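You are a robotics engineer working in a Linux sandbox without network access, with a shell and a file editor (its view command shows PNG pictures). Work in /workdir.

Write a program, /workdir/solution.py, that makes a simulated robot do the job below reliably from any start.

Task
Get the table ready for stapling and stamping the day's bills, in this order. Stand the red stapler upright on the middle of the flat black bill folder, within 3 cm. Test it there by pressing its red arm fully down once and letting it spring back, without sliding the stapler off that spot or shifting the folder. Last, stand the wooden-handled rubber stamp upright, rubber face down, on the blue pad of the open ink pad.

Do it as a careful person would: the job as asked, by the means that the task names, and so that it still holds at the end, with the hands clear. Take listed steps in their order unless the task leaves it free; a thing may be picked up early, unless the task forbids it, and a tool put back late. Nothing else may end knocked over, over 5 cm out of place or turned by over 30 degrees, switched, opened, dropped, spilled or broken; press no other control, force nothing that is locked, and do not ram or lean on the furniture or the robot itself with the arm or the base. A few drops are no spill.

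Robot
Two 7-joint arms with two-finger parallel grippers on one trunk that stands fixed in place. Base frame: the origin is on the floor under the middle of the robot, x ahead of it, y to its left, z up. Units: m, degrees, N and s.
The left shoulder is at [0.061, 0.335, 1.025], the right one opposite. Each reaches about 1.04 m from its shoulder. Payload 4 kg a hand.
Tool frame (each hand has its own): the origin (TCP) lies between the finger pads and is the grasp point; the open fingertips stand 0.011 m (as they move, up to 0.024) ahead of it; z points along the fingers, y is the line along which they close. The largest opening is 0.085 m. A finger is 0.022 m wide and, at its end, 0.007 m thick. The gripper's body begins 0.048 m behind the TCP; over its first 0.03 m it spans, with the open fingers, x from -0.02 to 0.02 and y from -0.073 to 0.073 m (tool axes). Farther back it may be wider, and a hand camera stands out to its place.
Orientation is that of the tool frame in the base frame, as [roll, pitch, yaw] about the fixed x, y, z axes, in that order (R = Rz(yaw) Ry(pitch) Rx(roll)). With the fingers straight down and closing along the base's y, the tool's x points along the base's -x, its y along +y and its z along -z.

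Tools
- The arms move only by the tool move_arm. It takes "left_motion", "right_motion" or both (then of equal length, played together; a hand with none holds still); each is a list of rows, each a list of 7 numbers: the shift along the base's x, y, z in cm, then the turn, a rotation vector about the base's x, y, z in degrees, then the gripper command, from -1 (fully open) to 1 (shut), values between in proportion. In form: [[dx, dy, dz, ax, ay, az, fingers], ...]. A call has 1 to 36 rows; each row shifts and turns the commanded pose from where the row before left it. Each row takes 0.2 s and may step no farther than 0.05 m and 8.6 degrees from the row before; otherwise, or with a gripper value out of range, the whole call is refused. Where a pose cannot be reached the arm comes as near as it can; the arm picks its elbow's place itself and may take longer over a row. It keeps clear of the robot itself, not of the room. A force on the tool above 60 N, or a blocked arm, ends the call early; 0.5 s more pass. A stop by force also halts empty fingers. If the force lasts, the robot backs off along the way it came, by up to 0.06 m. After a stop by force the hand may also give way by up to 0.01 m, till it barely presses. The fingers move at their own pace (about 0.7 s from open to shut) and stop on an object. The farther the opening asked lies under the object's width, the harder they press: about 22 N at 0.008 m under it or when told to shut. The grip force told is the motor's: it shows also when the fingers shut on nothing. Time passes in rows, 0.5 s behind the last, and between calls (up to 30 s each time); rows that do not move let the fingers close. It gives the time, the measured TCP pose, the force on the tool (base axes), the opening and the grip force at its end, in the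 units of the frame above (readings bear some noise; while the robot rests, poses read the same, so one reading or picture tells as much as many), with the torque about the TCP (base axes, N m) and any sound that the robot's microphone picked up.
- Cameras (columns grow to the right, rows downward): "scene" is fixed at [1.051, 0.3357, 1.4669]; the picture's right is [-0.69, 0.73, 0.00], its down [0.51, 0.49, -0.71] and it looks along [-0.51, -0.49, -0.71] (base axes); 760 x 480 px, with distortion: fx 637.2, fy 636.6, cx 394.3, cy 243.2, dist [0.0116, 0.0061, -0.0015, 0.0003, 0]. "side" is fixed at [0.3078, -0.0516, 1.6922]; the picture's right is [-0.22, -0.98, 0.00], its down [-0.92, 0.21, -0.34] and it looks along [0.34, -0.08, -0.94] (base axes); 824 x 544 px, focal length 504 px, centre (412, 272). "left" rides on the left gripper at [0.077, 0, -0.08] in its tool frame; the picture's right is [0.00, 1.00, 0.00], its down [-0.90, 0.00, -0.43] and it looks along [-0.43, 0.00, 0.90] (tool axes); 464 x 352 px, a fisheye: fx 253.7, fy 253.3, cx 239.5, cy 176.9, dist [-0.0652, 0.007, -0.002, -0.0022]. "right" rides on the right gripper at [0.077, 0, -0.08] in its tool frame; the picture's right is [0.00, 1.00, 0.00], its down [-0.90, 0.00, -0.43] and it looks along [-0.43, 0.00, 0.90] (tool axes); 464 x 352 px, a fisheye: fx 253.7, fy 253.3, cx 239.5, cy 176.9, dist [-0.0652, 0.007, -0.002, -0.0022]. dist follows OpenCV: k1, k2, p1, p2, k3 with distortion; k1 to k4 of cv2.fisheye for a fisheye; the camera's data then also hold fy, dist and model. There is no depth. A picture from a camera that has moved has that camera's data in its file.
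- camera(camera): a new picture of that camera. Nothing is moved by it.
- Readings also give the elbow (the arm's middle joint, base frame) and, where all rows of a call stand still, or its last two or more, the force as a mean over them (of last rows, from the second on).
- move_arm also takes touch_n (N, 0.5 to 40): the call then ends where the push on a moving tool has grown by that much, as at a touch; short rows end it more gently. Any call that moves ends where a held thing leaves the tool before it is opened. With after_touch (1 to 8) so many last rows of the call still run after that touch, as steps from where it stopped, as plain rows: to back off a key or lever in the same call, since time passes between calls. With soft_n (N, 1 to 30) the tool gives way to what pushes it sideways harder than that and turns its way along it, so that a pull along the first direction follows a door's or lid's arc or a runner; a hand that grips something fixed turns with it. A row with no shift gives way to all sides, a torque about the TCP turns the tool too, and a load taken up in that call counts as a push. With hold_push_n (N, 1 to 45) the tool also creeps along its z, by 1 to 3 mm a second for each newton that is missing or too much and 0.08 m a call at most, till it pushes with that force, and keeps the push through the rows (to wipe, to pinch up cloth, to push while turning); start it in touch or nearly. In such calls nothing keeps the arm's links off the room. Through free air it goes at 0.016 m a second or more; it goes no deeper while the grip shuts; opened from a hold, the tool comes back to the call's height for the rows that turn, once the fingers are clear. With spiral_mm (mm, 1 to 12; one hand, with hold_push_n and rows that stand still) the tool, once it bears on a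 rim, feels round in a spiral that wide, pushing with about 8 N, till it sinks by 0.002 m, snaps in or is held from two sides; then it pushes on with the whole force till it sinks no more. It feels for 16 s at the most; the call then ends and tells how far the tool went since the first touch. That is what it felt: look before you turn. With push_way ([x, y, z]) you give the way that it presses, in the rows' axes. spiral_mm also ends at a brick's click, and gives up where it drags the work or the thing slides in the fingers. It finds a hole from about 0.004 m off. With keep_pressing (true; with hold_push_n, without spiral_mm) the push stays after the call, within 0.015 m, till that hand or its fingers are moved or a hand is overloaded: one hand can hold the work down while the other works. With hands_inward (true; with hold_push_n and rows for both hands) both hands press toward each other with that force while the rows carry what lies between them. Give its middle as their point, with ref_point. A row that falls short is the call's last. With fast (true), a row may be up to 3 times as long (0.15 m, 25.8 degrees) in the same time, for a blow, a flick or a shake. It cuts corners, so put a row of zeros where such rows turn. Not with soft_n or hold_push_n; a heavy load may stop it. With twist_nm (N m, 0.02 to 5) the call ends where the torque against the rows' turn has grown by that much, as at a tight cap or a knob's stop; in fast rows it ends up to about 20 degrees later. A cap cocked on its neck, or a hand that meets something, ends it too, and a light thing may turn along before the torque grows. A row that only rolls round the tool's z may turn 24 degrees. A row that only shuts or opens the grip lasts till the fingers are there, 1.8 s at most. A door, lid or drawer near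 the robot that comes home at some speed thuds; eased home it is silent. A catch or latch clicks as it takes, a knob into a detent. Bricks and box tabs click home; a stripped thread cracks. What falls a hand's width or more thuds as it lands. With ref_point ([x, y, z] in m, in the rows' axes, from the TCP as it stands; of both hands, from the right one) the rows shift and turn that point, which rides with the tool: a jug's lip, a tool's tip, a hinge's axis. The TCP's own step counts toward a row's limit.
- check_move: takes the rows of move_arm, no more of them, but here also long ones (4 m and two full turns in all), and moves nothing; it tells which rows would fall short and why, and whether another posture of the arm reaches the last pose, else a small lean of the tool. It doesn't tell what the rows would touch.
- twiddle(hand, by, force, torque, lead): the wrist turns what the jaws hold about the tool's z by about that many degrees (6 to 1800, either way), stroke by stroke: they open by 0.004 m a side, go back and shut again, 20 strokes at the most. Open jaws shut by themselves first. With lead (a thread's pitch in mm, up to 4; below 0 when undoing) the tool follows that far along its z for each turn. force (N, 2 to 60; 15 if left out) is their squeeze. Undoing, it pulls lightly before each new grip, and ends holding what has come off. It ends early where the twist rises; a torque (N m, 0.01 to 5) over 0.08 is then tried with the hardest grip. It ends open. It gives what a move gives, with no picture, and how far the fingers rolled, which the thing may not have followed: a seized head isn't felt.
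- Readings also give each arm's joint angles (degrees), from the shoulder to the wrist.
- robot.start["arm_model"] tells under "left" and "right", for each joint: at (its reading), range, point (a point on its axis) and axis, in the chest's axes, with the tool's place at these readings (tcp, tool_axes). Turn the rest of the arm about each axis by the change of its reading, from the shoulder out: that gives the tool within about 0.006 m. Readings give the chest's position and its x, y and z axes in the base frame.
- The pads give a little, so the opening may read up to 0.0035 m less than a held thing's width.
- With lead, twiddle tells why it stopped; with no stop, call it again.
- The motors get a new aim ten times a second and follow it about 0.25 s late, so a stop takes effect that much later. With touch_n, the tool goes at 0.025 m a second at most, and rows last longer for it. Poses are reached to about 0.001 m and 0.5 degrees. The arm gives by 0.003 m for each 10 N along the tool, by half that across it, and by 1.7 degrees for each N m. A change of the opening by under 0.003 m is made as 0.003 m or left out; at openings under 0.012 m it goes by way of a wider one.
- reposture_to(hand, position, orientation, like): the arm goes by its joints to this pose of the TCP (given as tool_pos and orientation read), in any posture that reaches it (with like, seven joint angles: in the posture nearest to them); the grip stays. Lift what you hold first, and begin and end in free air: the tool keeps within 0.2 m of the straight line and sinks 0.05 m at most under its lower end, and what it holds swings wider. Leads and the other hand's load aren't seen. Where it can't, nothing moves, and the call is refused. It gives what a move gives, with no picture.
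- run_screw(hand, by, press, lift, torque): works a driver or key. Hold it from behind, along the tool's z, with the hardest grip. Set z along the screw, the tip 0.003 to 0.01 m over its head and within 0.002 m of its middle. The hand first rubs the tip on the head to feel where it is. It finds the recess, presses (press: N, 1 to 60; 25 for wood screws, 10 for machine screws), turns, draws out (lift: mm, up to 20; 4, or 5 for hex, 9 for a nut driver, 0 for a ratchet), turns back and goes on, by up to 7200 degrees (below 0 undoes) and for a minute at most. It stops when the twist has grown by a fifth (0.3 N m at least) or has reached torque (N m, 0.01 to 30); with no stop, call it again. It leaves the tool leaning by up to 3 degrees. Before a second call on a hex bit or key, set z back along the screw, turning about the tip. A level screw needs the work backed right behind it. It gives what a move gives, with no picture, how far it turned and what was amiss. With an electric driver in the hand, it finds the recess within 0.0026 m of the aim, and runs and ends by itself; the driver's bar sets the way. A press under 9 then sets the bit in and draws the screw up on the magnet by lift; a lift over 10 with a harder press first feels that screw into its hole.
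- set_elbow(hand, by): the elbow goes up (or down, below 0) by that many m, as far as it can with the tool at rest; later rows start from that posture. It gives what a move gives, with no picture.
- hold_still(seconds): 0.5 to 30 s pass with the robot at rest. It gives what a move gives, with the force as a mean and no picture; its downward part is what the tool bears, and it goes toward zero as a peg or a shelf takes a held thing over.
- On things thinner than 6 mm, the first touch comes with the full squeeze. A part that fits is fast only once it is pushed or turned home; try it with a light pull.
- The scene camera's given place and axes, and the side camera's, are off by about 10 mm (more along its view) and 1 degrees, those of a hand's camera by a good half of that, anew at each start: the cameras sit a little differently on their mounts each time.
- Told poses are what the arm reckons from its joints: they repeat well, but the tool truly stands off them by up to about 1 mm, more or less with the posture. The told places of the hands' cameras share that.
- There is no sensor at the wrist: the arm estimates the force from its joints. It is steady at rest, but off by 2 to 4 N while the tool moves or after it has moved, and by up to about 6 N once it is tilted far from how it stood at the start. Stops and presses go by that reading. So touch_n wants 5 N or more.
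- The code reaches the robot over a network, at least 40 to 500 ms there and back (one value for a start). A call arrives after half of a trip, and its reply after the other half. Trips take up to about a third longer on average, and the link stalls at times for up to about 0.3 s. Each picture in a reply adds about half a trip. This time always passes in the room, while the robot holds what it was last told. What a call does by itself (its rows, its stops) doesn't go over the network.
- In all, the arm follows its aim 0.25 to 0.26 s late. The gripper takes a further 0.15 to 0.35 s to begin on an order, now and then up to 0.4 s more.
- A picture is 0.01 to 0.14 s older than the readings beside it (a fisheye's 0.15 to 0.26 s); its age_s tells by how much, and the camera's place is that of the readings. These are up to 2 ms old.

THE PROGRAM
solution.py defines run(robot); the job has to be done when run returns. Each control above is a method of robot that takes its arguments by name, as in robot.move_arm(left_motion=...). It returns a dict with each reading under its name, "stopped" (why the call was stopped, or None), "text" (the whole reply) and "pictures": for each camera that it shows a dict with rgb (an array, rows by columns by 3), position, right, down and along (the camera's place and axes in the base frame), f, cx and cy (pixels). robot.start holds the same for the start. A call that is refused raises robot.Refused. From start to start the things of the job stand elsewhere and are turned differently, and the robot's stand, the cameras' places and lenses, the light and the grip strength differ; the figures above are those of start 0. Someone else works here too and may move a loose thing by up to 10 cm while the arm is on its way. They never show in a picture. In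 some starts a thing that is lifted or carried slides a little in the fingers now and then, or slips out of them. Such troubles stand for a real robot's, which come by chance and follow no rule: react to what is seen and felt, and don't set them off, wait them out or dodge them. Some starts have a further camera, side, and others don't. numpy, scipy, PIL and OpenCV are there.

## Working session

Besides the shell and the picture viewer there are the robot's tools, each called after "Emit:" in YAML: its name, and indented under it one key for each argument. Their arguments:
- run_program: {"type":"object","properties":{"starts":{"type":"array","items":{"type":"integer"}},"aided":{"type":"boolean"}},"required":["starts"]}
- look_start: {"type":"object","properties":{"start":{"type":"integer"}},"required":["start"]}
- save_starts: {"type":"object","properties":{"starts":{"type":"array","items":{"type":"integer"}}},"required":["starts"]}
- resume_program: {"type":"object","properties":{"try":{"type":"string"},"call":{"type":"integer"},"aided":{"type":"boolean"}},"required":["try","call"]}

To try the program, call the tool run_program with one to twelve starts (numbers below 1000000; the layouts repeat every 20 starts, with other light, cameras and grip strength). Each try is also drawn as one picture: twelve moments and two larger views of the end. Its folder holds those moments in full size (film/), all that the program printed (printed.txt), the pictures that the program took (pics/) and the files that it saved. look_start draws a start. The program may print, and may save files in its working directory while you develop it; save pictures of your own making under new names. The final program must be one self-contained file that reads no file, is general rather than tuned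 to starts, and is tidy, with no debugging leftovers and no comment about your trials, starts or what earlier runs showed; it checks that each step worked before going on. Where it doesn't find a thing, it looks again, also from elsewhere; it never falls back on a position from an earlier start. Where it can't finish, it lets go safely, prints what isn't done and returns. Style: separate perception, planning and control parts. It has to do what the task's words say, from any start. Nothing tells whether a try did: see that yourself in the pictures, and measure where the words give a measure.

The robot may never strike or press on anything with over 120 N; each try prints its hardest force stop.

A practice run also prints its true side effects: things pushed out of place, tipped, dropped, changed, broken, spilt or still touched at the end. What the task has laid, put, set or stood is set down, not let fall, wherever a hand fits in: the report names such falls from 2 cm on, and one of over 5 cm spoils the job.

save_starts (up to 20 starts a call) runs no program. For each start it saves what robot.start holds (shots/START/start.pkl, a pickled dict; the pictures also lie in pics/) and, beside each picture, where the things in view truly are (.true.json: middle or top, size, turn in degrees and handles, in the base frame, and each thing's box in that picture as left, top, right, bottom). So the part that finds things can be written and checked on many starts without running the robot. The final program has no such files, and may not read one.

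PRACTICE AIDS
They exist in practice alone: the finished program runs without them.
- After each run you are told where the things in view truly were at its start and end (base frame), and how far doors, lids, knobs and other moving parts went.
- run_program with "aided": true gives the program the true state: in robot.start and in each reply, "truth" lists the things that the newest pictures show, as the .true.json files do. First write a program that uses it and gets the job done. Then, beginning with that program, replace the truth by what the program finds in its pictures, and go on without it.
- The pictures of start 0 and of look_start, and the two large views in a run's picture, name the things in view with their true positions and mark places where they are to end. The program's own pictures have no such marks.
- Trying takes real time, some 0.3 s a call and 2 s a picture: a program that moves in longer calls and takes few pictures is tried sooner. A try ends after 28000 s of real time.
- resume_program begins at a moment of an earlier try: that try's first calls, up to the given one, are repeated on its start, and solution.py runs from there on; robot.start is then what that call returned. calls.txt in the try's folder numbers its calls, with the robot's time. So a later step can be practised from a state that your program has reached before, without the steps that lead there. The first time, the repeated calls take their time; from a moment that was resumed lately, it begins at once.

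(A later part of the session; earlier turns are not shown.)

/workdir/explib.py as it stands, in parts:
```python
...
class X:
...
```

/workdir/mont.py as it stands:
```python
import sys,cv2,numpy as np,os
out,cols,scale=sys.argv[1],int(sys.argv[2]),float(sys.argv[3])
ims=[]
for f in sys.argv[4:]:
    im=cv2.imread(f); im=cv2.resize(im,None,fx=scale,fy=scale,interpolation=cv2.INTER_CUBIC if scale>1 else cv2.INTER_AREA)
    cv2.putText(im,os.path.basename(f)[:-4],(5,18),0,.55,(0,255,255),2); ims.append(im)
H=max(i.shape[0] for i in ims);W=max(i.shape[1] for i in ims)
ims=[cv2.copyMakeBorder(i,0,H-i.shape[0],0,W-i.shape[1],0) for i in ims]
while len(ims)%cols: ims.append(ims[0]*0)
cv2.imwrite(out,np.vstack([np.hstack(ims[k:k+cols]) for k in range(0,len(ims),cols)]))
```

```bash
cd /workdir; awk 'NR>=1 && NR<=28 && NR%2==0 || NR>28' runs/003_start17/printed.txt | grep -v "^ t .*w 0.0 " | cut -c1-260 | head -90; ls runs/003_start17 runs/003_start17/pics | head -30
```

```text
 t 4.1 to [0.55  0.038 1.016] at [0.5501, 0.0382, 1.016] [179.9, 0.0, -180.0] F [-1.2, 2.2, 0.4] w 0.0853 0.0 q [18.2, 40.6, -28.0, 57.3, 17.9, 85.9, 138.5] None []
 t 6.3 to [0.55  0.038 0.896] at [0.5501, 0.0385, 0.8964] [180.0, 0.0, 179.9] F [-1.1, 0.8, 0.6] w 0.0853 0.1 q [17.1, 45.5, -27.0, 71.1, 20.5, 68.0, 135.3] None []
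 t 9.8 to [0.49  0.038 0.846] at [0.4901, 0.0387, 0.8459] [-179.8, 10.1, -179.8] F [-0.9, 1.9, 0.7] w 0.0853 0.0 q [20.7, 39.0, -26.3, 96.7, 33.5, 44.2, 115.5] None []
 t 12.5 to [0.53  0.038 0.856] at [0.5304, 0.0383, 0.8567] [179.9, 39.9, -179.9] F [-0.8, 1.6, -0.4] w 0.0853 0.2 q [69.8, 38.5, 32.7, 115.8, 76.4, 9.3, 57.8] None []
 t 14.8 to [ 0.647 -0.003  0.864] at [0.6468, -0.003, 0.8641] [179.8, 44.9, 179.7] F [-0.3, 1.4, -0.2] w 0.0853 0.0 q [55.0, 45.6, 20.8, 96.2, 68.5, 16.3, 72.5] None []
 t 18.1 to [ 0.657 -0.003  0.864] at [0.6573, -0.0029, 0.8642] [-179.8, 45.1, 135.1] F [-0.9, 0.6, 0.2] w 0.0853 0.0 q [53.5, 53.4, 53.1, 101.0, 69.7, -50.7, 104.6] None []
 t 20.9 to [ 0.657 -0.003  0.869] at [0.6573, -0.0025, 0.8692] [179.9, 44.9, 89.8] F [-1.4, 1.6, -0.3] w 0.0853 0.0 q [31.9, 62.1, 47.2, 69.4, 92.2, -84.4, 118.0] None []
 t 23.4 to [ 0.657 -0.003  0.879] at [0.6575, -0.0031, 0.8794] [180.0, 20.1, 109.9] F [-2.3, 0.9, -0.8] w 0.0853 0.0 q [48.0, 60.7, 62.9, 65.8, 108.0, -77.0, 81.3] None []
 t 25.7 to [0.55  0.038 0.886] at [0.5497, 0.0384, 0.8866] [180.0, 0.2, 134.9] F [-1.3, 0.7, -0.3] w 0.0853 0.1 q [62.7, 60.2, 74.9, 74.6, 122.6, -84.9, 51.6] None []
 t 28.0 to [0.55  0.038 0.886] at [0.5505, 0.0381, 0.886] [179.7, 0.0, 159.8] F [-1.2, -0.3, 1.2] w 0.0853 0.0 q [63.3, 62.6, 78.9, 74.2, 119.6, -87.6, 27.7] None []
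 t 31.4 to [0.55  0.038 0.896] at [0.55, 0.0384, 0.896] [179.8, 0.1, -135.1] F [-1.0, 1.0, -0.7] w 0.0853 0.1 q [64.0, 66.0, 86.8, 73.4, 114.1, -93.8, -35.3] None []
 t 35.4 to [0.55  0.038 0.896] at [0.5502, 0.0383, 0.8963] [-179.9, 0.0, -45.0] F [0.0, 0.5, 0.2] w 0.0853 0.1 q [64.1, 71.0, 95.5, 73.5, 106.9, -100.3, -123.1] None []
 t 38.4 to [0.53  0.038 0.866] at [0.5292, 0.0384, 0.8655] [180.0, 20.1, 0.1] F [-1.6, 0.3, -0.1] w 0.0853 0.1 q [51.5, 75.4, 88.3, 55.1, 104.5, -117.0, -175.5] None []
 t 42.3 to [0.55  0.038 0.876] at [0.5504, 0.0387, 0.8757] [179.8, -0.1, -90.1] F [0.4, 1.6, 0.6] w 0.0853 0.2 q [62.2, 60.7, 73.6, 74.9, 122.6, -83.9, -83.5] None []
 t 44.0 to [0.55  0.038 0.796] at [0.5499, 0.039, 0.7951] [179.8, -0.1, -90.1] F [-1.6, 1.9, -0.2] w 0.0853 0.0 q [61.9, 66.5, 69.2, 79.3, 117.8, -76.0, -80.4] None []
arm grip t 45.6 to [0.55  0.038 0.796] at [0.55, 0.039, 0.7954] [179.8, -0.1, -90.1] F [-1.6, 2.0, -0.4] w 0.0353 30.2 q [61.9, 66.5, 69.2, 79.2, 117.8, -76.1, -80.5] None []
 t 46.4 to [0.55  0.038 0.796] at [0.55, 0.039, 0.7954] [179.8, -0.1, -90.1] F [-1.8, 2.1, -0.3] w 0.0353 29.6 q [61.9, 66.5, 69.2, 79.2, 117.8, -76.1, -80.5] None []
    {'name': 'stapler', 'centre': [0.55, 0.038, 0.766], 'yaw': -90.0, 'tilt': 0, 'foot_top_z': [0.75, 0.782]}
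    {'name': 'stapler arm', 'centre': [0.55, 0.036, 0.791], 'now': -0.0}
 t 48.0 to [0.55  0.038 0.796] at [0.55, 0.039, 0.7955] [179.8, -0.1, -90.1] F [-1.5, 1.8, -0.3] w 0.0635 0.1 q [61.9, 66.4, 69.2, 79.2, 117.8, -76.1, -80.5] None []
 t 49.6 to [0.55  0.038 0.776] at [0.55, 0.038, 0.7754] [179.7, -0.1, -90.1] F [0.1, 0.9, -0.3] w 0.0635 0.1 q [61.9, 68.6, 69.0, 79.7, 115.7, -75.1, -79.6] None []
base grip t 51.7 to [0.55  0.038 0.776] at [0.5503, 0.0381, 0.7757] [179.7, -0.1, -90.1] F [1.0, 0.9, 0.0] w 0.0381 30.4 q [61.9, 68.5, 69.0, 79.6, 115.7, -75.1, -79.7] None []
 t 52.5 to [0.55  0.038 0.776] at [0.5503, 0.0381, 0.7757] [179.7, -0.1, -90.0] F [1.1, 1.0, 0.2] w 0.0381 29.8 q [61.9, 68.5, 69.0, 79.6, 115.7, -75.1, -79.7] None []
    {'name': 'stapler', 'centre': [0.55, 0.038, 0.766], 'yaw': -90.0, 'tilt': 0, 'foot_top_z': [0.75, 0.782]}
    {'name': 'stapler arm', 'centre': [0.55, 0.036, 0.791], 'now': -0.0}
 t 54.2 to [0.55  0.038 0.816] at [0.5503, 0.0382, 0.816] [179.8, -0.1, -90.1] F [-1.9, 0.9, -3.1] w 0.0381 29.8 q [62.1, 65.2, 70.7, 78.2, 118.8, -78.3, -81.2] None []
    {'name': 'stapler', 'centre': [0.55, 0.038, 0.806], 'yaw': -90.0, 'tilt': 0, 'foot_top_z': [0.79, 0.822]}
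    {'name': 'stapler arm', 'centre': [0.55, 0.037, 0.831], 'now': -0.0}
 t 57.7 to [ 0.325 -0.052  0.816] at [0.3249, -0.0512, 0.8157] [179.9, 0.0, -90.0] F [-0.3, 2.0, -3.0] w 0.0381 29.9 q [96.2, 59.5, 75.1, 102.4, 118.2, -71.2, -92.6] None []
    {'name': 'stapler', 'centre': [0.324, -0.051, 0.806], 'yaw': -90.0, 'tilt': 0, 'foot_top_z': [0.79, 0.822]}
    {'name': 'stapler arm', 'centre': [0.324, -0.053, 0.831], 'now': -0.0}
 t 62.0 to [ 0.325 -0.052  0.781] at [0.3254, -0.0516, 0.788] [179.8, -0.1, -90.1] F [-0.9, 1.2, -2.7] w 0.0381 29.9 q [95.3, 62.3, 73.2, 103.3, 114.8, -69.3, -90.8] stopped in row 17 (left hand): the force on the tool changed by as much as was asked; the comm
    {'name': 'stapler', 'centre': [0.325, -0.052, 0.778], 'yaw': -90.0, 'tilt': 0, 'foot_top_z': [0.762, 0.794]}
    {'name': 'stapler arm', 'centre': [0.325, -0.053, 0.803], 'now': -0.0}
 t 63.4 to [ 0.3254 -0.0516  0.788 ] at [0.3254, -0.0518, 0.7879] [-179.8, 0.3, -90.1] F [-0.8, 2.2, -1.3] w 0.0645 0.0 q [95.7, 62.5, 73.4, 103.3, 115.0, -69.2, -91.2] None []
 t 65.0 to [ 0.3254 -0.0516  0.868 ] at [0.3254, -0.0516, 0.8681] [-179.8, 0.2, -90.0] F [-0.9, 1.1, -1.4] w 0.0645 0.1 q [95.6, 49.5, 70.6, 99.4, 130.2, -69.1, -101.1] None []
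    {'name': 'stapler', 'centre': [0.325, -0.052, 0.778], 'yaw': -90.0, 'tilt': 0, 'foot_top_z': [0.762, 0.794]}
    {'name': 'stapler arm', 'centre': [0.325, -0.053, 0.803], 'now': -0.0}
PRESS t 70.7 to [ 0.3254 -0.0116  0.846 ] at [0.3249, -0.0115, 0.8455] [-179.8, 0.0, -90.1] F [-1.0, 0.8, 0.5] w 0.0 22.8 q [94.2, 48.3, 69.5, 107.4, 128.6, -63.2, -94.0] None []
    {'name': 'stapler', 'centre': [0.325, -0.052, 0.778], 'yaw': -90.0, 'tilt': 0, 'foot_top_z': [0.762, 0.794]}
    {'name': 'stapler arm', 'centre': [0.325, -0.053, 0.803], 'now': -0.0}
PRESS t 72.7 to [ 0.3254 -0.0116  0.844 ] at [0.3249, -0.0116, 0.8447] [-179.8, -0.1, -90.1] F [-1.4, 0.4, 2.9] w 0.0 22.8 q [94.1, 48.3, 69.4, 107.5, 128.4, -63.0, -93.9] None []
PRESS t 74.5 to [ 0.3254 -0.0116  0.842 ] at [0.325, -0.0116, 0.8446] [-179.9, -0.3, -90.2] F [-2.9, 1.0, 7.0] w 0.0 19.8 q [93.9, 48.2, 69.3, 107.5, 128.3, -63.0, -93.7] None []
    {'name': 'stapler', 'centre': [0.325, -0.052, 0.778], 'yaw': -90.0, 'tilt': 0, 'foot_top_z': [0.762, 0.794]}
    {'name': 'stapler arm', 'centre': [0.325, -0.053, 0.803], 'now': -0.0}
PRESS t 76.4 to [ 0.3254 -0.0116  0.84  ] at [0.325, -0.0117, 0.8437] [-179.9, -0.3, -90.1] F [-2.6, 2.3, 9.4] w 0.0 20.0 q [93.9, 48.3, 69.2, 107.7, 128.2, -62.9, -93.6] None []
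PRESS t 78.2 to [ 0.3254 -0.0116  0.838 ] at [0.325, -0.0113, 0.8426] [-179.9, -0.3, -90.1] F [-3.0, 3.6, 11.5] w 0.0 20.0 q [93.8, 48.3, 69.1, 107.7, 128.0, -62.7, -93.5] None []
    {'name': 'stapler', 'centre': [0.325, -0.052, 0.778], 'yaw': -90.0, 'tilt': 0, 'foot_top_z': [0.762, 0.794]}
    {'name': 'stapler arm', 'centre': [0.325, -0.053, 0.802], 'now': 1.2}
PRESS t 80.2 to [ 0.3254 -0.0116  0.836 ] at [0.3252, -0.0112, 0.8417] [-179.9, -0.3, -90.1] F [-3.1, 4.0, 12.7] w 0.0 20.4 q [93.8, 48.4, 69.0, 107.9, 127.9, -62.6, -93.3] None []
PRESS t 82.0 to [ 0.3254 -0.0116  0.834 ] at [0.3255, -0.0106, 0.8403] [-179.9, -0.4, -90.2] F [-3.7, 4.3, 15.0] w 0.0 19.6 q [93.6, 48.4, 68.8, 108.0, 127.7, -62.3, -93.1] None []
    {'name': 'stapler', 'centre': [0.325, -0.052, 0.778], 'yaw': -90.0, 'tilt': 0, 'foot_top_z': [0.762, 0.794]}
    {'name': 'stapler arm', 'centre': [0.325, -0.053, 0.8], 'now': 2.7}
PRESS t 83.9 to [ 0.3254 -0.0116  0.832 ] at [0.3259, -0.011, 0.8391] [-179.9, -0.3, -90.1] F [-3.2, 5.8, 17.0] w 0.0 20.4 q [93.5, 48.6, 68.7, 108.0, 127.6, -62.3, -93.1] None []
PRESS t 85.7 to [ 0.3254 -0.0116  0.83  ] at [0.326, -0.0108, 0.8377] [-179.8, -0.4, -90.1] F [-3.4, 5.5, 18.9] w 0.0 20.5 q [93.4, 48.7, 68.5, 108.1, 127.4, -62.0, -92.8] None []
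    {'name': 'stapler', 'centre': [0.326, -0.053, 0.778], 'yaw': -90.0, 'tilt': 0, 'foot_top_z': [0.762, 0.794]}
    {'name': 'stapler arm', 'centre': [0.326, -0.053, 0.799], 'now': 4.3}
PRESS t 87.7 to [ 0.3254 -0.0116  0.828 ] at [0.3263, -0.0107, 0.8361] [-179.8, -0.4, -90.1] F [-3.3, 6.3, 20.6] w 0.0 20.4 q [93.3, 48.8, 68.4, 108.2, 127.2, -61.8, -92.7] None []
PRESS t 89.5 to [ 0.3254 -0.0116  0.826 ] at [0.3269, -0.0109, 0.8354] [-179.8, -0.5, -90.1] F [-4.0, 6.4, 22.4] w 0.0 20.0 q [93.2, 48.8, 68.3, 108.2, 127.0, -61.7, -92.6] None []
    {'name': 'stapler', 'centre': [0.327, -0.054, 0.778], 'yaw': -90.0, 'tilt': 0, 'foot_top_z': [0.762, 0.794]}
    {'name': 'stapler arm', 'centre': [0.327, -0.054, 0.797], 'now': 5.7}
PRESS t 91.4 to [ 0.3254 -0.0116  0.824 ] at [0.3272, -0.0107, 0.8343] [-179.7, -0.6, -90.1] F [-3.4, 5.6, 23.6] w 0.0 20.2 q [93.1, 48.9, 68.1, 108.4, 126.8, -61.4, -92.4] None []
PRESS t 93.2 to [ 0.3254 -0.0116  0.822 ] at [0.3272, -0.011, 0.8328] [-179.6, -0.6, -90.0] F [-2.7, 6.0, 25.0] w 0.0 20.3 q [93.1, 49.0, 68.0, 108.5, 126.6, -61.2, -92.3] None []
    {'name': 'stapler', 'centre': [0.327, -0.055, 0.778], 'yaw': -90.0, 'tilt': 0, 'foot_top_z': [0.762, 0.794]}
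    {'name': 'stapler arm', 'centre': [0.327, -0.055, 0.796], 'now': 7.2}
PRESS t 95.1 to [ 0.3254 -0.0116  0.82  ] at [0.3274, -0.011, 0.8315] [-179.6, -0.7, -90.0] F [-3.0, 6.9, 26.8] w 0.0 20.0 q [93.0, 49.1, 67.8, 108.6, 126.4, -61.0, -92.2] None []
PRESS t 96.9 to [ 0.3254 -0.0116  0.818 ] at [0.3276, -0.0114, 0.8299] [-179.6, -0.7, -90.0] F [-2.9, 7.0, 28.2] w 0.0 19.9 q [92.9, 49.2, 67.7, 108.6, 126.2, -60.9, -92.0] None []
    {'name': 'stapler', 'centre': [0.327, -0.056, 0.778], 'yaw': -91.0, 'tilt': 0, 'foot_top_z': [0.762, 0.794]}
    {'name': 'stapler arm', 'centre': [0.327, -0.055, 0.794], 'now': 8.9}
PRESS t 98.9 to [ 0.3254 -0.0116  0.816 ] at [0.3278, -0.0117, 0.8297] [-179.5, -0.9, -90.0] F [-2.8, 6.2, 31.0] w 0.0 19.6 q [92.8, 49.1, 67.6, 108.8, 125.9, -60.6, -91.8] None []
PRESS t 100.7 to [ 0.3254 -0.0116  0.814 ] at [0.3281, -0.0121, 0.8296] [-179.5, -1.1, -90.0] F [-3.7, 6.9, 36.0] w 0.0 20.3 q [92.7, 49.1, 67.5, 108.8, 125.8, -60.5, -91.7] None []
    {'name': 'stapler', 'centre': [0.328, -0.057, 0.778], 'yaw': -91.0, 'tilt': 0, 'foot_top_z': [0.762, 0.794]}
    {'name': 'stapler arm', 'centre': [0.328, -0.056, 0.794], 'now': 9.0}
PRESS t 102.6 to [ 0.3254 -0.0116  0.812 ] at [0.3284, -0.0123, 0.8295] [-179.5, -1.4, -90.1] F [-4.0, 5.5, 39.7] w 0.0 20.3 q [92.6, 48.9, 67.4, 109.0, 125.6, -60.3, -91.3] None []
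PRESS t 104.4 to [ 0.3254 -0.0116  0.81  ] at [0.3288, -0.0127, 0.8295] [-179.5, -1.5, -90.2] F [-4.7, 6.1, 44.4] w 0.0 20.3 q [92.5, 48.9, 67.3, 109.0, 125.5, -60.2, -91.2] None []
    {'name': 'stapler', 'centre': [0.329, -0.058, 0.778], 'yaw': -91.0, 'tilt': 0, 'foot_top_z': [0.762, 0.794]}
    {'name': 'stapler arm', 'centre': [0.329, -0.057, 0.794], 'now': 9.0}
PRESS t 106.4 to [ 0.3254 -0.0116  0.808 ] at [0.3291, -0.0133, 0.8294] [-179.3, -1.7, -90.1] F [-3.7, 6.8, 48.2] w 0.0 20.2 q [92.6, 48.9, 67.3, 109.1, 125.3, -60.0, -91.1] None []
    {'name': 'stapler', 'centre': [0.329, -0.058, 0.778], 'yaw': -91.0, 'tilt': 0, 'foot_top_z': [0.762, 0.794]}
    {'name': 'stapler arm', 'centre': [0.329, -0.058, 0.794], 'now': 9.0}
    {'name': 'stapler', 'centre': [0.327, -0.054, 0.778], 'yaw': -91.0, 'tilt': 0, 'foot_top_z': [0.762, 0.794]}
    {'name': 'stapler arm', 'centre': [0.327, -0.056, 0.803], 'now': -0.0}
runs/003_start17:
calls.txt
film
film.png
log.pkl
pics
printed.txt
solution.py

runs/003_start17/pics:
000_left.json
000_left.png
000_right.json
000_right.png
000_scene.json
000_scene.png
000_side.json
000_side.png
003_left.json
003_left.png
007_left.json
007_left.png
010_left.json
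010_left.png
014_left.json
014_left.png
017_left.json
017_left.png
021_left.json
021_left.png
```

View /workdir/runs/003_start17/film.png

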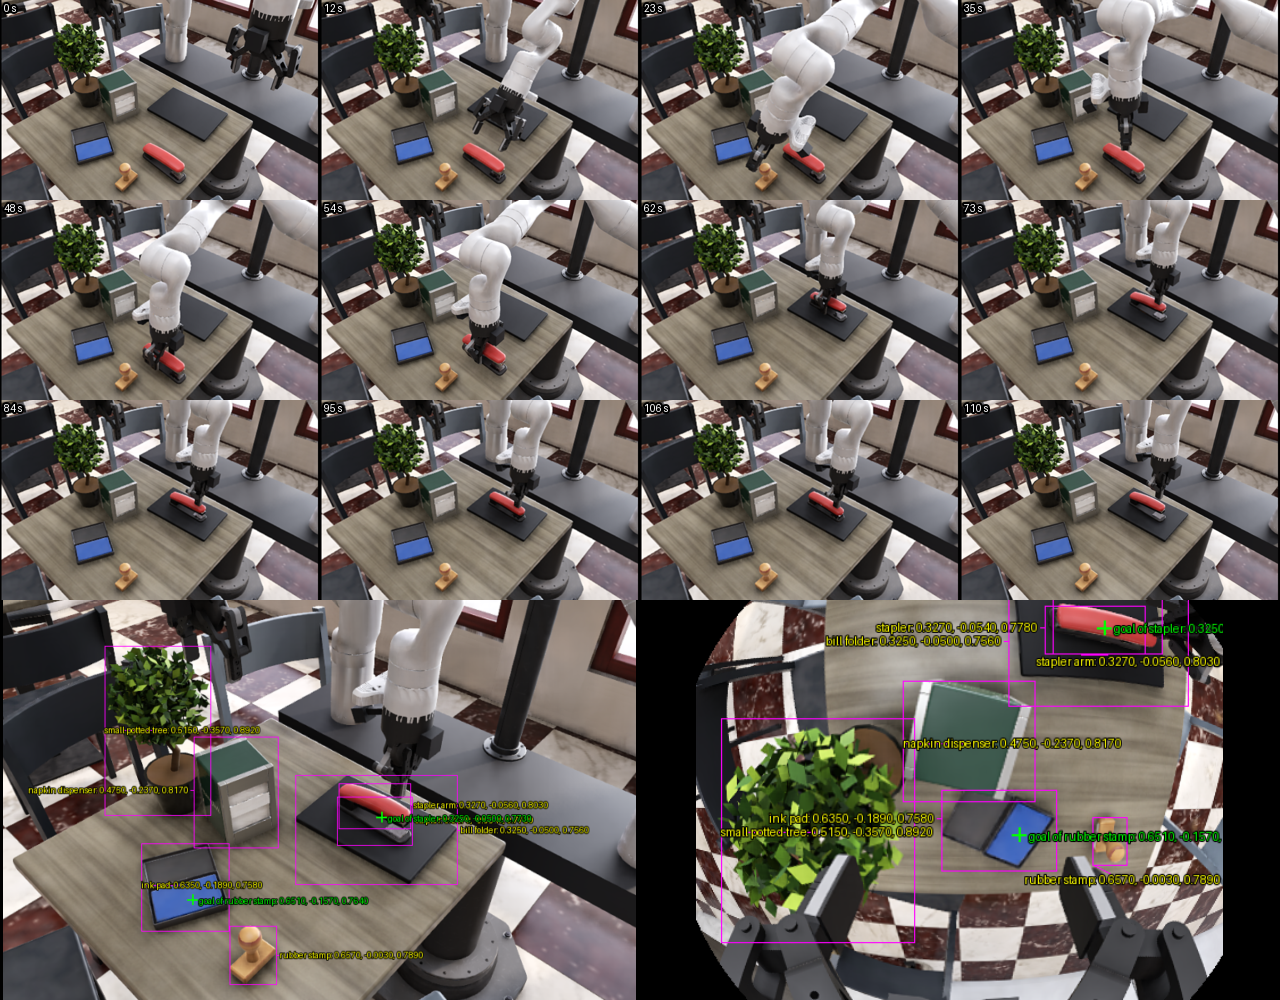

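```bash
cd /workdir; cd runs/003_start17/pics; ls *_left.png | tr '\n' ' '; python3 /workdir/mont.py /workdir/my/m.png 4 0.82 $(ls *_left.png | sed -n 2,21p)
```

```text
000_left.png 003_left.png 007_left.png 010_left.png 014_left.png 017_left.png 021_left.png 024_left.png 028_left.png 031_left.png 035_left.png 038_left.png 042_left.png 045_left.png 049_left.png 053_left.png 059_left.png 062_left.png 065_left.png 068_left.png 071_left.png 075_left.png 079_left.png 085_left.png 091_left.png 096_left.png 102_left.png 108_left.png 113_left.png 119_left.png 125_left.png 130_left.png 134_left.png 137_left.png 
```

View /workdir/my/m.png

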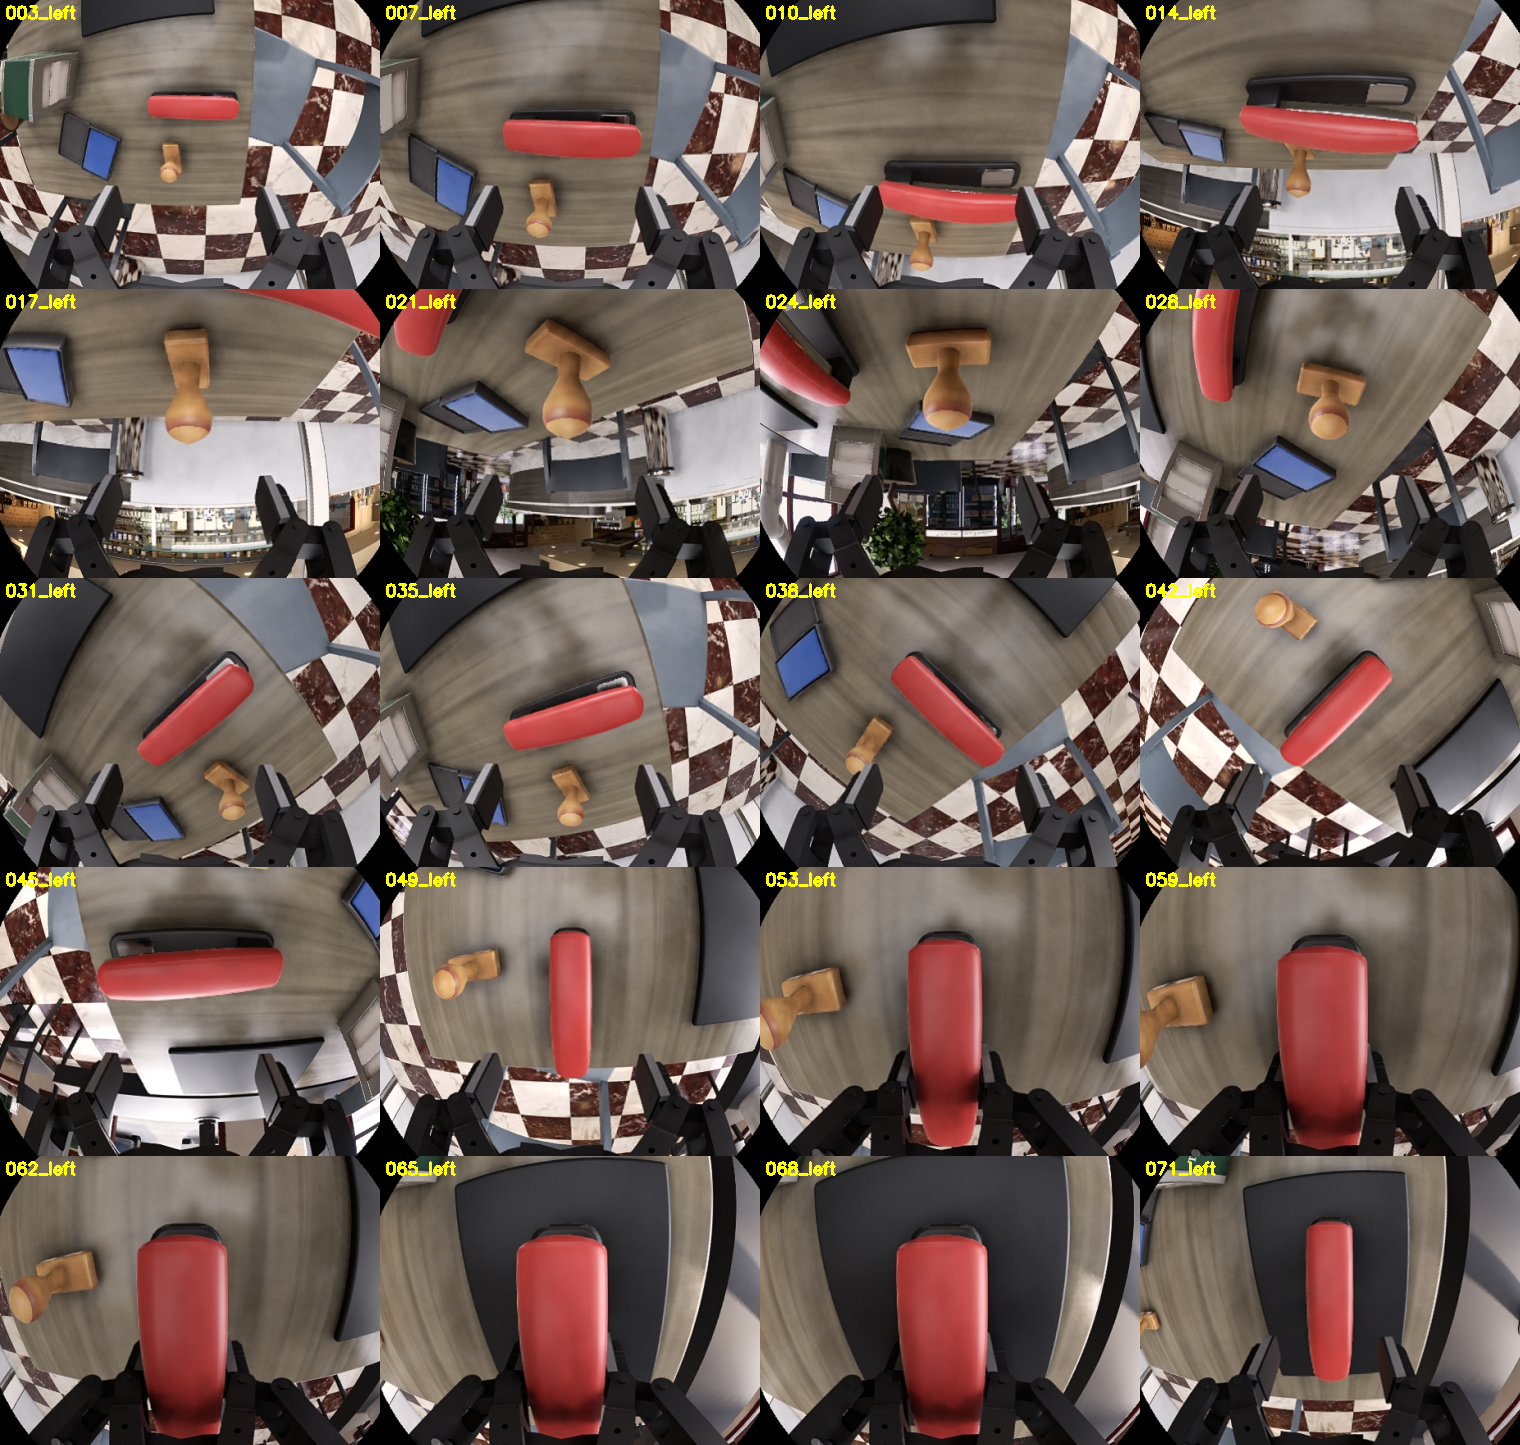

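Emit:
save_starts:
  starts: [20,21,22,23,24,25,26,27,28,29,30,31,32,33,34,35,36,37,38,39]

```text
shots/20: start.pkl, pics/000_scene.true.json, pics/000_right.true.json, pics/000_left.true.json, pics/000_side.true.json
shots/21: start.pkl, pics/000_scene.true.json, pics/000_right.true.json, pics/000_left.true.json, pics/000_side.true.json
shots/22: start.pkl, pics/000_scene.true.json, pics/000_right.true.json, pics/000_left.true.json, pics/000_side.true.json
shots/23: start.pkl, pics/000_scene.true.json, pics/000_right.true.json, pics/000_left.true.json, pics/000_side.true.json
shots/24: start.pkl, pics/000_scene.true.json, pics/000_right.true.json, pics/000_left.true.json, pics/000_side.true.json
shots/25: start.pkl, pics/000_scene.true.json, pics/000_right.true.json, pics/000_left.true.json, pics/000_side.true.json
shots/26: start.pkl, pics/000_scene.true.json, pics/000_right.true.json, pics/000_left.true.json, pics/000_side.true.json
shots/27: start.pkl, pics/000_scene.true.json, pics/000_right.true.json, pics/000_left.true.json, pics/000_side.true.json
shots/28: start.pkl, pics/000_scene.true.json, pics/000_right.true.json, pics/000_left.true.json, pics/000_side.true.json
shots/29: start.pkl, pics/000_scene.true.json, pics/000_right.true.json, pics/000_left.true.json, pics/000_side.true.json
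shots/30: start.pkl, pics/000_scene.true.json, pics/000_right.true.json, pics/000_left.true.json, pics/000_side.true.json
shots/31: start.pkl, pics/000_scene.true.json, pics/000_right.true.json, pics/000_left.true.json, pics/000_side.true.json
shots/32: start.pkl, pics/000_scene.true.json, pics/000_right.true.json, pics/000_left.true.json, pics/000_side.true.json
shots/33: start.pkl, pics/000_scene.true.json, pics/000_right.true.json, pics/000_left.true.json, pics/000_side.true.json
shots/34: start.pkl, pics/000_scene.true.json, pics/000_right.true.json, pics/000_left.true.json, pics/000_side.true.json
shots/35: start.pkl, pics/000_scene.true.json, pics/000_right.true.json, pics/000_left.true.json, pics/000_side.true.json
shots/36: start.pkl, pics/000_scene.true.json, pics/000_right.true.json, pics/000_left.true.json, pics/000_side.true.json
shots/37: start.pkl, pics/000_scene.true.json, pics/000_right.true.json, pics/000_left.true.json, pics/000_side.true.json
shots/38: start.pkl, pics/000_scene.true.json, pics/000_right.true.json, pics/000_left.true.json, pics/000_side.true.json
shots/39: start.pkl, pics/000_scene.true.json, pics/000_right.true.json, pics/000_left.true.json, pics/000_side.true.json
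```

Emit:
save_starts:
  starts: [40,41,42,43,44,45,46,47,48,49,50,51,52,53,54,55,56,57,58,59]

```text
shots/40: start.pkl, pics/000_scene.true.json, pics/000_right.true.json, pics/000_left.true.json, pics/000_side.true.json
shots/41: start.pkl, pics/000_scene.true.json, pics/000_right.true.json, pics/000_left.true.json, pics/000_side.true.json
shots/42: start.pkl, pics/000_scene.true.json, pics/000_right.true.json, pics/000_left.true.json, pics/000_side.true.json
shots/43: start.pkl, pics/000_scene.true.json, pics/000_right.true.json, pics/000_left.true.json, pics/000_side.true.json
shots/44: start.pkl, pics/000_scene.true.json, pics/000_right.true.json, pics/000_left.true.json, pics/000_side.true.json
shots/45: start.pkl, pics/000_scene.true.json, pics/000_right.true.json, pics/000_left.true.json, pics/000_side.true.json
shots/46: start.pkl, pics/000_scene.true.json, pics/000_right.true.json, pics/000_left.true.json, pics/000_side.true.json
shots/47: start.pkl, pics/000_scene.true.json, pics/000_right.true.json, pics/000_left.true.json, pics/000_side.true.json
shots/48: start.pkl, pics/000_scene.true.json, pics/000_right.true.json, pics/000_left.true.json, pics/000_side.true.json
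shots/49: start.pkl, pics/000_scene.true.json, pics/000_right.true.json, pics/000_left.true.json, pics/000_side.true.json
shots/50: start.pkl, pics/000_scene.true.json, pics/000_right.true.json, pics/000_left.true.json, pics/000_side.true.json
shots/51: start.pkl, pics/000_scene.true.json, pics/000_right.true.json, pics/000_left.true.json, pics/000_side.true.json
shots/52: start.pkl, pics/000_scene.true.json, pics/000_right.true.json, pics/000_left.true.json, pics/000_side.true.json
shots/53: start.pkl, pics/000_scene.true.json, pics/000_right.true.json, pics/000_left.true.json, pics/000_side.true.json
shots/54: start.pkl, pics/000_scene.true.json, pics/000_right.true.json, pics/000_left.true.json, pics/000_side.true.json
shots/55: start.pkl, pics/000_scene.true.json, pics/000_right.true.json, pics/000_left.true.json, pics/000_side.true.json
shots/56: start.pkl, pics/000_scene.true.json, pics/000_right.true.json, pics/000_left.true.json, pics/000_side.true.json
shots/57: start.pkl, pics/000_scene.true.json, pics/000_right.true.json, pics/000_left.true.json, pics/000_side.true.json
shots/58: start.pkl, pics/000_scene.true.json, pics/000_right.true.json, pics/000_left.true.json, pics/000_side.true.json
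shots/59: start.pkl, pics/000_scene.true.json, pics/000_right.true.json, pics/000_left.true.json, pics/000_side.true.json
```

```bash
cd /workdir; ls . shots | tr '\n' ' '; python3 - <<'E'
import pickle,json,glob,numpy as np
def load(i):
    s=pickle.load(open(f'shots/{i}/start.pkl','rb')); th={}
    for f in glob.glob(f'shots/{i}/pics/*.true.json'):
        for t in json.load(open(f))['things']: th[t['name']+('_top' if 'top' in t else '')]=t
    return s,th
for i in [0,20,40,1,21,41,14,34,54]:
    s,th=load(i)
    p=s['pictures']
    print(i,th['stapler']['centre'],th['rubber stamp']['centre'],th['rubber stamp']['size'],th['ink pad_top']['top'],s['left_tool_pos'],p['scene']['position'],p['scene']['f'],p['scene']['rgb'].shape,p['left']['f'],p['side']['position'],p['side']['f'])
E
```

```text
.: explib.py mont.py my pics runs shots solution.py start0 tab.py  shots: 0 1 10 11 12 13 14 15 16 17 18 19 2 20 21 22 23 24 25 26 27 28 29 3 30 31 32 33 34 35 36 37 38 39 4 40 41 42 43 44 45 46 47 48 49 5 50 51 52 53 54 55 56 57 58 59 6 7 8 9 0 [0.731, -0.01, 0.766] [0.746, -0.123, 0.789] [0.062, 0.032, 0.078] [0.903, -0.137, 0.764] [0.4359, 0.1468, 1.0607] [1.051  0.3357 1.4669] 637.2 (480, 760, 3) 253.7 [ 0.3078 -0.0516  1.6922] 503.8
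20 [0.731, -0.01, 0.766] [0.746, -0.123, 0.789] [0.062, 0.032, 0.078] [0.903, -0.138, 0.764] [0.521, 0.1535, 0.9936] [1.1131 0.4084 1.3585] 629.7 (480, 760, 3) 253.7 [ 0.5338 -0.0828  1.7437] 555.9
40 [0.731, -0.01, 0.766] [0.746, -0.123, 0.789] [0.062, 0.032, 0.078] [0.903, -0.137, 0.764] [0.4427, 0.1236, 1.0579] [ 1.2313 -0.3683  1.3497] 542.9 (480, 760, 3) 253.7 [ 0.8348 -0.1061  1.7088] 525.2
1 [0.684, 0.093, 0.766] [0.704, -0.022, 0.789] [0.062, 0.032, 0.078] [0.892, 0.053, 0.764] [0.4885, 0.238, 1.0415] [ 1.1683 -0.0706  1.4648] 514.7 (480, 760, 3) 253.7 [ 0.5899 -0.0961  1.7147] 686.5
21 [0.684, 0.093, 0.766] [0.704, -0.022, 0.789] [0.062, 0.032, 0.078] [0.892, 0.053, 0.764] [0.405, 0.2181, 1.0896] [0.8688 0.6345 1.3681] 659.4 (480, 760, 3) 253.7 [1.0029 0.1275 1.9999] 747.3
41 [0.684, 0.093, 0.766] [0.704, -0.022, 0.789] [0.062, 0.032, 0.078] [0.892, 0.053, 0.764] [0.4267, 0.1715, 1.0727] [1.0319 0.2747 1.5297] 487.1 (480, 760, 3) 253.7 [ 0.5699 -0.0531  1.7181] 518.8
14 [0.794, 0.09, 0.766] [0.863, 0.036, 0.789] [0.062, 0.032, 0.078] [0.896, -0.088, 0.764] [0.4678, 0.276, 1.0694] [ 0.8082 -0.4688  1.5407] 555.1 (480, 760, 3) 253.7 [0.7165 0.0883 1.7229] 585.6
34 [0.794, 0.09, 0.766] [0.863, 0.036, 0.789] [0.062, 0.032, 0.078] [0.896, -0.088, 0.764] [0.4936, 0.2273, 1.038] [0.9706 0.4993 1.4937] 659.4 (480, 760, 3) 253.7 [0.4449 0.049  1.7112] 529.7
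54 [0.794, 0.09, 0.766] [0.863, 0.036, 0.789] [0.062, 0.032, 0.078] [0.896, -0.088, 0.764] [0.4673, 0.2779, 1.0571] [1.0702 0.4801 1.4601] 591.6 (480, 760, 3) 253.7 [ 0.8622 -0.0917  1.6921] 563.3
```

```bash
cd /workdir; mkdir -p dev; cat > dev/shape.py <<'E'
import pickle,numpy as np,cv2
from scipy.spatial.transform import Rotation as Rot
from scipy.optimize import least_squares
from scipy import ndimage as ndi
class V:
    def __init__(s,p):
        s.rgb=p['rgb'].astype(np.float32); s.o=np.array(p['position']); A=np.array([p['right'],p['down'],p['along']])
        u,_,vt=np.linalg.svd(A); s.A=u@vt; s.p=p
    def proj(s,P,m):
        c=(P-s.o)@s.A.T-m[:3]; c=c@Rot.from_rotvec(m[3:6]).as_matrix()
        r=np.hypot(c[:,0],c[:,1]); t=np.arctan2(r,c[:,2]); k=s.p['dist']; t2=t*t
        d=t*(1+t2*(k[0]+t2*(k[1]+t2*(k[2]+t2*k[3]))))/np.maximum(r,1e-9)
        return np.c_[c[:,0]*d*s.p['f']+s.p['cx'],c[:,1]*d*s.p['fy']+s.p['cy']]
    def eye(s,m): return s.o+m[:3]@s.A
def feat(v,n):
    R,G,B=v.rgb.transpose(2,0,1)
    if n=='pad': return (B-(R+G)/2)
    if n=='stapler': return R-G
    if n=='stamp': return R-B
    if n=='folder': return -(R+G+B)/3
def box(x,y,z0,z1): return np.array([[a*x/2,b*y/2,c] for a in(-1,1) for b in(-1,1) for c in(z0,z1)])
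def ring(r,z,n=24):
    a=np.arange(n)*2*np.pi/n; return np.c_[r*np.cos(a),r*np.sin(a),np.full(n,z)]
SZ=np.array([.02,.026,.034,.042,.05,.056,.062,.068,.073,.076,.078])
SX=np.array([-.070,-.066,-.05,-.025,0,.025,.05,.062,.068,.071])
def parts(n,th):
    if n=='pad': return [box(th[0],th[1],th[2],th[2])]
    if n=='folder': return [box(th[0],th[1],0,.012)]
    if n=='stamp':
        return [box(th[0],th[1],th[2],th[3])]+[np.r_[ring(th[4+i],SZ[i] if i else th[3]),ring(th[5+i],SZ[i+1])] for i in range(len(SZ)-1)]
    if n=='stapler':
        k=len(SX); w,zb,zt=th[:k],th[k:2*k],th[2*k:3*k]; e=th[3*k]; xs=th[3*k+1]+SX*th[3*k+2]
        a=np.linspace(0,np.pi,11); S=[]
        for i in range(k):
            y=w[i]*np.sign(np.cos(a))*np.abs(np.cos(a))**e; z=zb[i]+(zt[i]-zb[i])*np.abs(np.sin(a))**e
            S.append(np.c_[np.full(11,xs[i]),y,z])
        return [np.r_[S[i],S[i+1]] for i in range(k-1)]
def place(P,q): return P@Rot.from_euler('z',q[2]).as_matrix().T+[q[0],q[1],.75]
def contour(v,m,W):
    eye=v.eye(m); c=np.concatenate(W).mean(0)-eye; c/=np.linalg.norm(c); a=np.cross(c,[.3,.5,.1]); a/=np.linalg.norm(a); B=np.array([a,np.cross(c,a),c])
    def g(P): d=(P-eye)@B.T; return d[:,:2]/d[:,2:]*254
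    H=[]; off=np.cumsum([0]+[len(w) for w in W]); out=[]
    for w in W:
        u=g(w).astype(np.float32); H.append(cv2.convexHull(u,returnPoints=False)[:,0])
    for j,(w,h) in enumerate(zip(W,H)):
        u=g(w); 
        for i0,i1 in zip(h,np.roll(h,-1)):
            L=np.linalg.norm(u[i1]-u[i0]); 
            if L<.3: continue
            n=max(1,int(L/2.5)); t=u[i1]-u[i0]; nr=np.array([t[1],-t[0]])/L
            if nr@(u[i0]-u[h].mean(0))<0: nr=-nr
            for f in (np.arange(n)+.5)/n:
                P=w[i0]*(1-f)+w[i1]*f; p=g(P[None])[0]+nr*.3
                if any(k!=j and cv2.pointPolygonTest(g(W[k])[H[k]].astype(np.float32),tuple(map(float,p)),False)>=0 for k in range(len(W))): continue
                dist=np.linalg.norm(P-eye); out.append((off[j]+i0,off[j]+i1,f,*(P+(nr@B[:2])*dist/254)))
    return np.array(out)
def measure(v,m,n,W,rng):
    C=contour(v,m,W); A=np.concatenate(W); i0,i1,f=C[:,0].astype(int),C[:,1].astype(int),C[:,2:3]
    P=A[i0]*(1-f)+A[i1]*f; p=v.proj(P,m); t=v.proj(P+(A[i1]-A[i0])*.01,m)-p; t/=np.linalg.norm(t,axis=1,keepdims=True)+1e-12
    nr=np.c_[t[:,1],-t[:,0]]; nr*=np.sign(((v.proj(C[:,3:],m)-p)*nr).sum(1))[:,None]
    s=np.arange(-rng-3,rng+3.01,.25); X=p[:,None]+s[None,:,None]*nr[:,None]
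    F=ndi.map_coordinates(feat(v,n),[X[...,1],X[...,0]],order=1,mode='nearest')
    D=-ndi.gaussian_filter1d(F,4,axis=1,order=1)*4; D[:,:12]=0; D[:,-12:]=0
    k=D.argmax(1); st=D.max(1)
    ok=(st>(6 if n!='folder' else 8))&(p[:,0]>8)&(p[:,0]<456)&(p[:,1]>5)&(p[:,1]<346)&(np.hypot(p[:,0]-239,p[:,1]-177)<245)&~((p[:,1]>212)&(abs(p[:,0]-245)>70))
    return i0[ok],i1[ok],f[ok],(p+s[k][:,None]*nr)[ok],nr[ok]
if __name__=='__main__':
    log=[l for l in pickle.load(open('runs/003_start17/log.pkl','rb')) if l[0]=='left'][:14]
    views=[V(l[2]['pictures']['left']) for l in log]
    k=len(SX)
    th={'pad':np.array([.096,.058,.014]),'folder':np.array([.16,.24]),
        'stamp':np.array([.062,.032,.004,.02,.008,.0075,.007,.009,.013,.015,.0155,.014,.011,.007,.003]),
        'stapler':np.r_[[.013,.016,.017,.0175,.0175,.0175,.017,.016,.013,.009],.027+(SX+.07)*.1,[.04,.042,.045,.05,.053,.056,.057,.057,.055,.052],.6,0,1]}
    th0={n:t.copy() for n,t in th.items()}
    q0={'pad':np.array([.651,-.157,np.radians(153)]),'folder':np.array([.325,-.052,np.radians(-176)]),'stamp':np.array([.657,-.003,np.radians(4)]),'stapler':np.array([.55,.038,np.pi/2])}
    q={n:a.copy() for n,a in q0.items()}; m=np.zeros(6); N=list(th)
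    def unpack(x):
        m=x[:6]; o=6; q={};t={}
        for n in N: q[n]=x[o:o+3]; o+=3; t[n]=x[o:o+len(th0[n])]; o+=len(th0[n])
        return m,q,t
    for it,rng in enumerate([12,8,5,3,3,2,2]):
        M=[(v,n,measure(v,m,n,[place(p,q[n]) for p in parts(n,th[n])],rng)) for v in views for n in N]
        def res(x):
            m,q,t=unpack(x); A={n:place(np.concatenate(parts(n,t[n])),q[n]) for n in N}; r=[]
            for v,n,(i0,i1,f,p,nr) in M:
                if len(i0)>10: r.append(((v.proj(A[n][i0]*(1-f)+A[n][i1]*f,m)-p)*nr).sum(1))
            r=np.concatenate(r); res.r=r
            c=max(.5,rng/4); r=np.sign(r)*c*np.sqrt(np.log1p((r/c)**2))
            pr=[m[:3]/.004,m[3:]/.01]
            for n in N:
                pr.append((q[n]-q0[n])/([.0002,.0002,.004] if n=='stapler' else [.001,.001,.01])); d=t[n]-th0[n]
                sg=np.full(len(d),.0002 if it<2 else .002)
                if n=='stapler': sg[-3]*=50; sg[-1]*=10
                pr.append(d/sg)
            return np.r_[r,np.concatenate(pr)]
        x=np.r_[m,np.concatenate([np.r_[q[n],th[n]] for n in N])]
        x=least_squares(res,x,x_scale=.001,max_nfev=8).x; m,q,th=unpack(x); res(x)
        print(it,len(res.r),np.median(abs(res.r)),np.round(m[:3]*1e3,1),np.round(np.degrees(m[3:]),2))
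    np.set_printoptions(precision=4,suppress=True,linewidth=160)
    for n in N: print(n,q[n]-q0[n]); print(th[n] if n!='stapler' else (th[n][:3*k].reshape(3,k),th[n][3*k:],th[n][3*k+1]+SX*th[n][3*k+2]))
    pickle.dump((m,q,th),open('my/shape.pkl','wb'))
    ims=[]
    for i in [3,4,6,8,12,13]:
        v=views[i]; im=cv2.resize(v.rgb.astype(np.uint8)[:,:,::-1],None,fx=2,fy=2,interpolation=cv2.INTER_CUBIC)
        for n in N:
            W=[place(p,q[n]) for p in parts(n,th[n])]; C=contour(v,m,W); A=np.concatenate(W)
            P=A[C[:,0].astype(int)]*(1-C[:,2:3])+A[C[:,1].astype(int)]*C[:,2:3]
            for p in v.proj(P,m): cv2.circle(im,tuple(np.round(p*2+.5).astype(int).tolist()),1,(0,255,0),-1)
        ims.append(im[:520,100:850])
    cv2.imwrite('my/m.png',np.vstack([np.hstack(ims[i:i+2]) for i in(0,2,4)]))
E
time python3 dev/shape.py
```

```text
0 5147 0.5916796094114927 [ 4.6 -3.7 -4.6] [-0.2  -0.26 -0.06]
1 5286 0.4855551471165544 [ 4.9 -4.4 -5.4] [-0.36 -0.28 -0.13]
2 5348 0.31782602158483164 [ 5.  -3.2 -5.7] [-0.14 -0.32 -0.03]
3 5340 0.27419116138724875 [ 5.  -3.3 -5.7] [-0.15 -0.33 -0.04]
4 5331 0.2600472778945563 [ 5.  -3.2 -5.7] [-0.14 -0.33 -0.04]
5 5325 0.26389488711972775 [ 5.  -3.3 -5.8] [-0.14 -0.33 -0.04]
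6 5273 0.2609787687175773 [ 5.  -3.4 -5.7] [-0.17 -0.33 -0.05]
pad [0.0001 0.0011 0.008 ]
[0.1    0.062  0.0126]
folder [-0.0006  0.0005  0.0023]
[0.1595 0.2341]
stamp [ 0.0001  0.0001 -0.0078]
[ 0.0609  0.0291  0.0031  0.0143  0.008   0.008   0.007   0.0103  0.0133  0.0158  0.0156  0.0138  0.0077  0.0012 -0.0002]
stapler [-0.0002 -0.      0.0029]
(array([[0.0101, 0.0163, 0.017 , 0.0176, 0.0177, 0.0177, 0.017 , 0.0158, 0.0116, 0.0055],
       [0.0264, 0.0284, 0.031 , 0.0362, 0.0402, 0.0428, 0.0449, 0.0454, 0.0419, 0.0414],
       [0.0386, 0.0403, 0.0442, 0.0502, 0.0547, 0.0572, 0.0569, 0.0566, 0.055 , 0.0523]]), array([ 0.3878, -0.0018,  0.9987]), array([-0.0718, -0.0678, -0.0518, -0.0268, -0.0018,  0.0231,  0.0481,  0.0601,  0.0661,  0.0691]))
real	0m26.759s
user	0m32.021s
sys	0m0.450s
```

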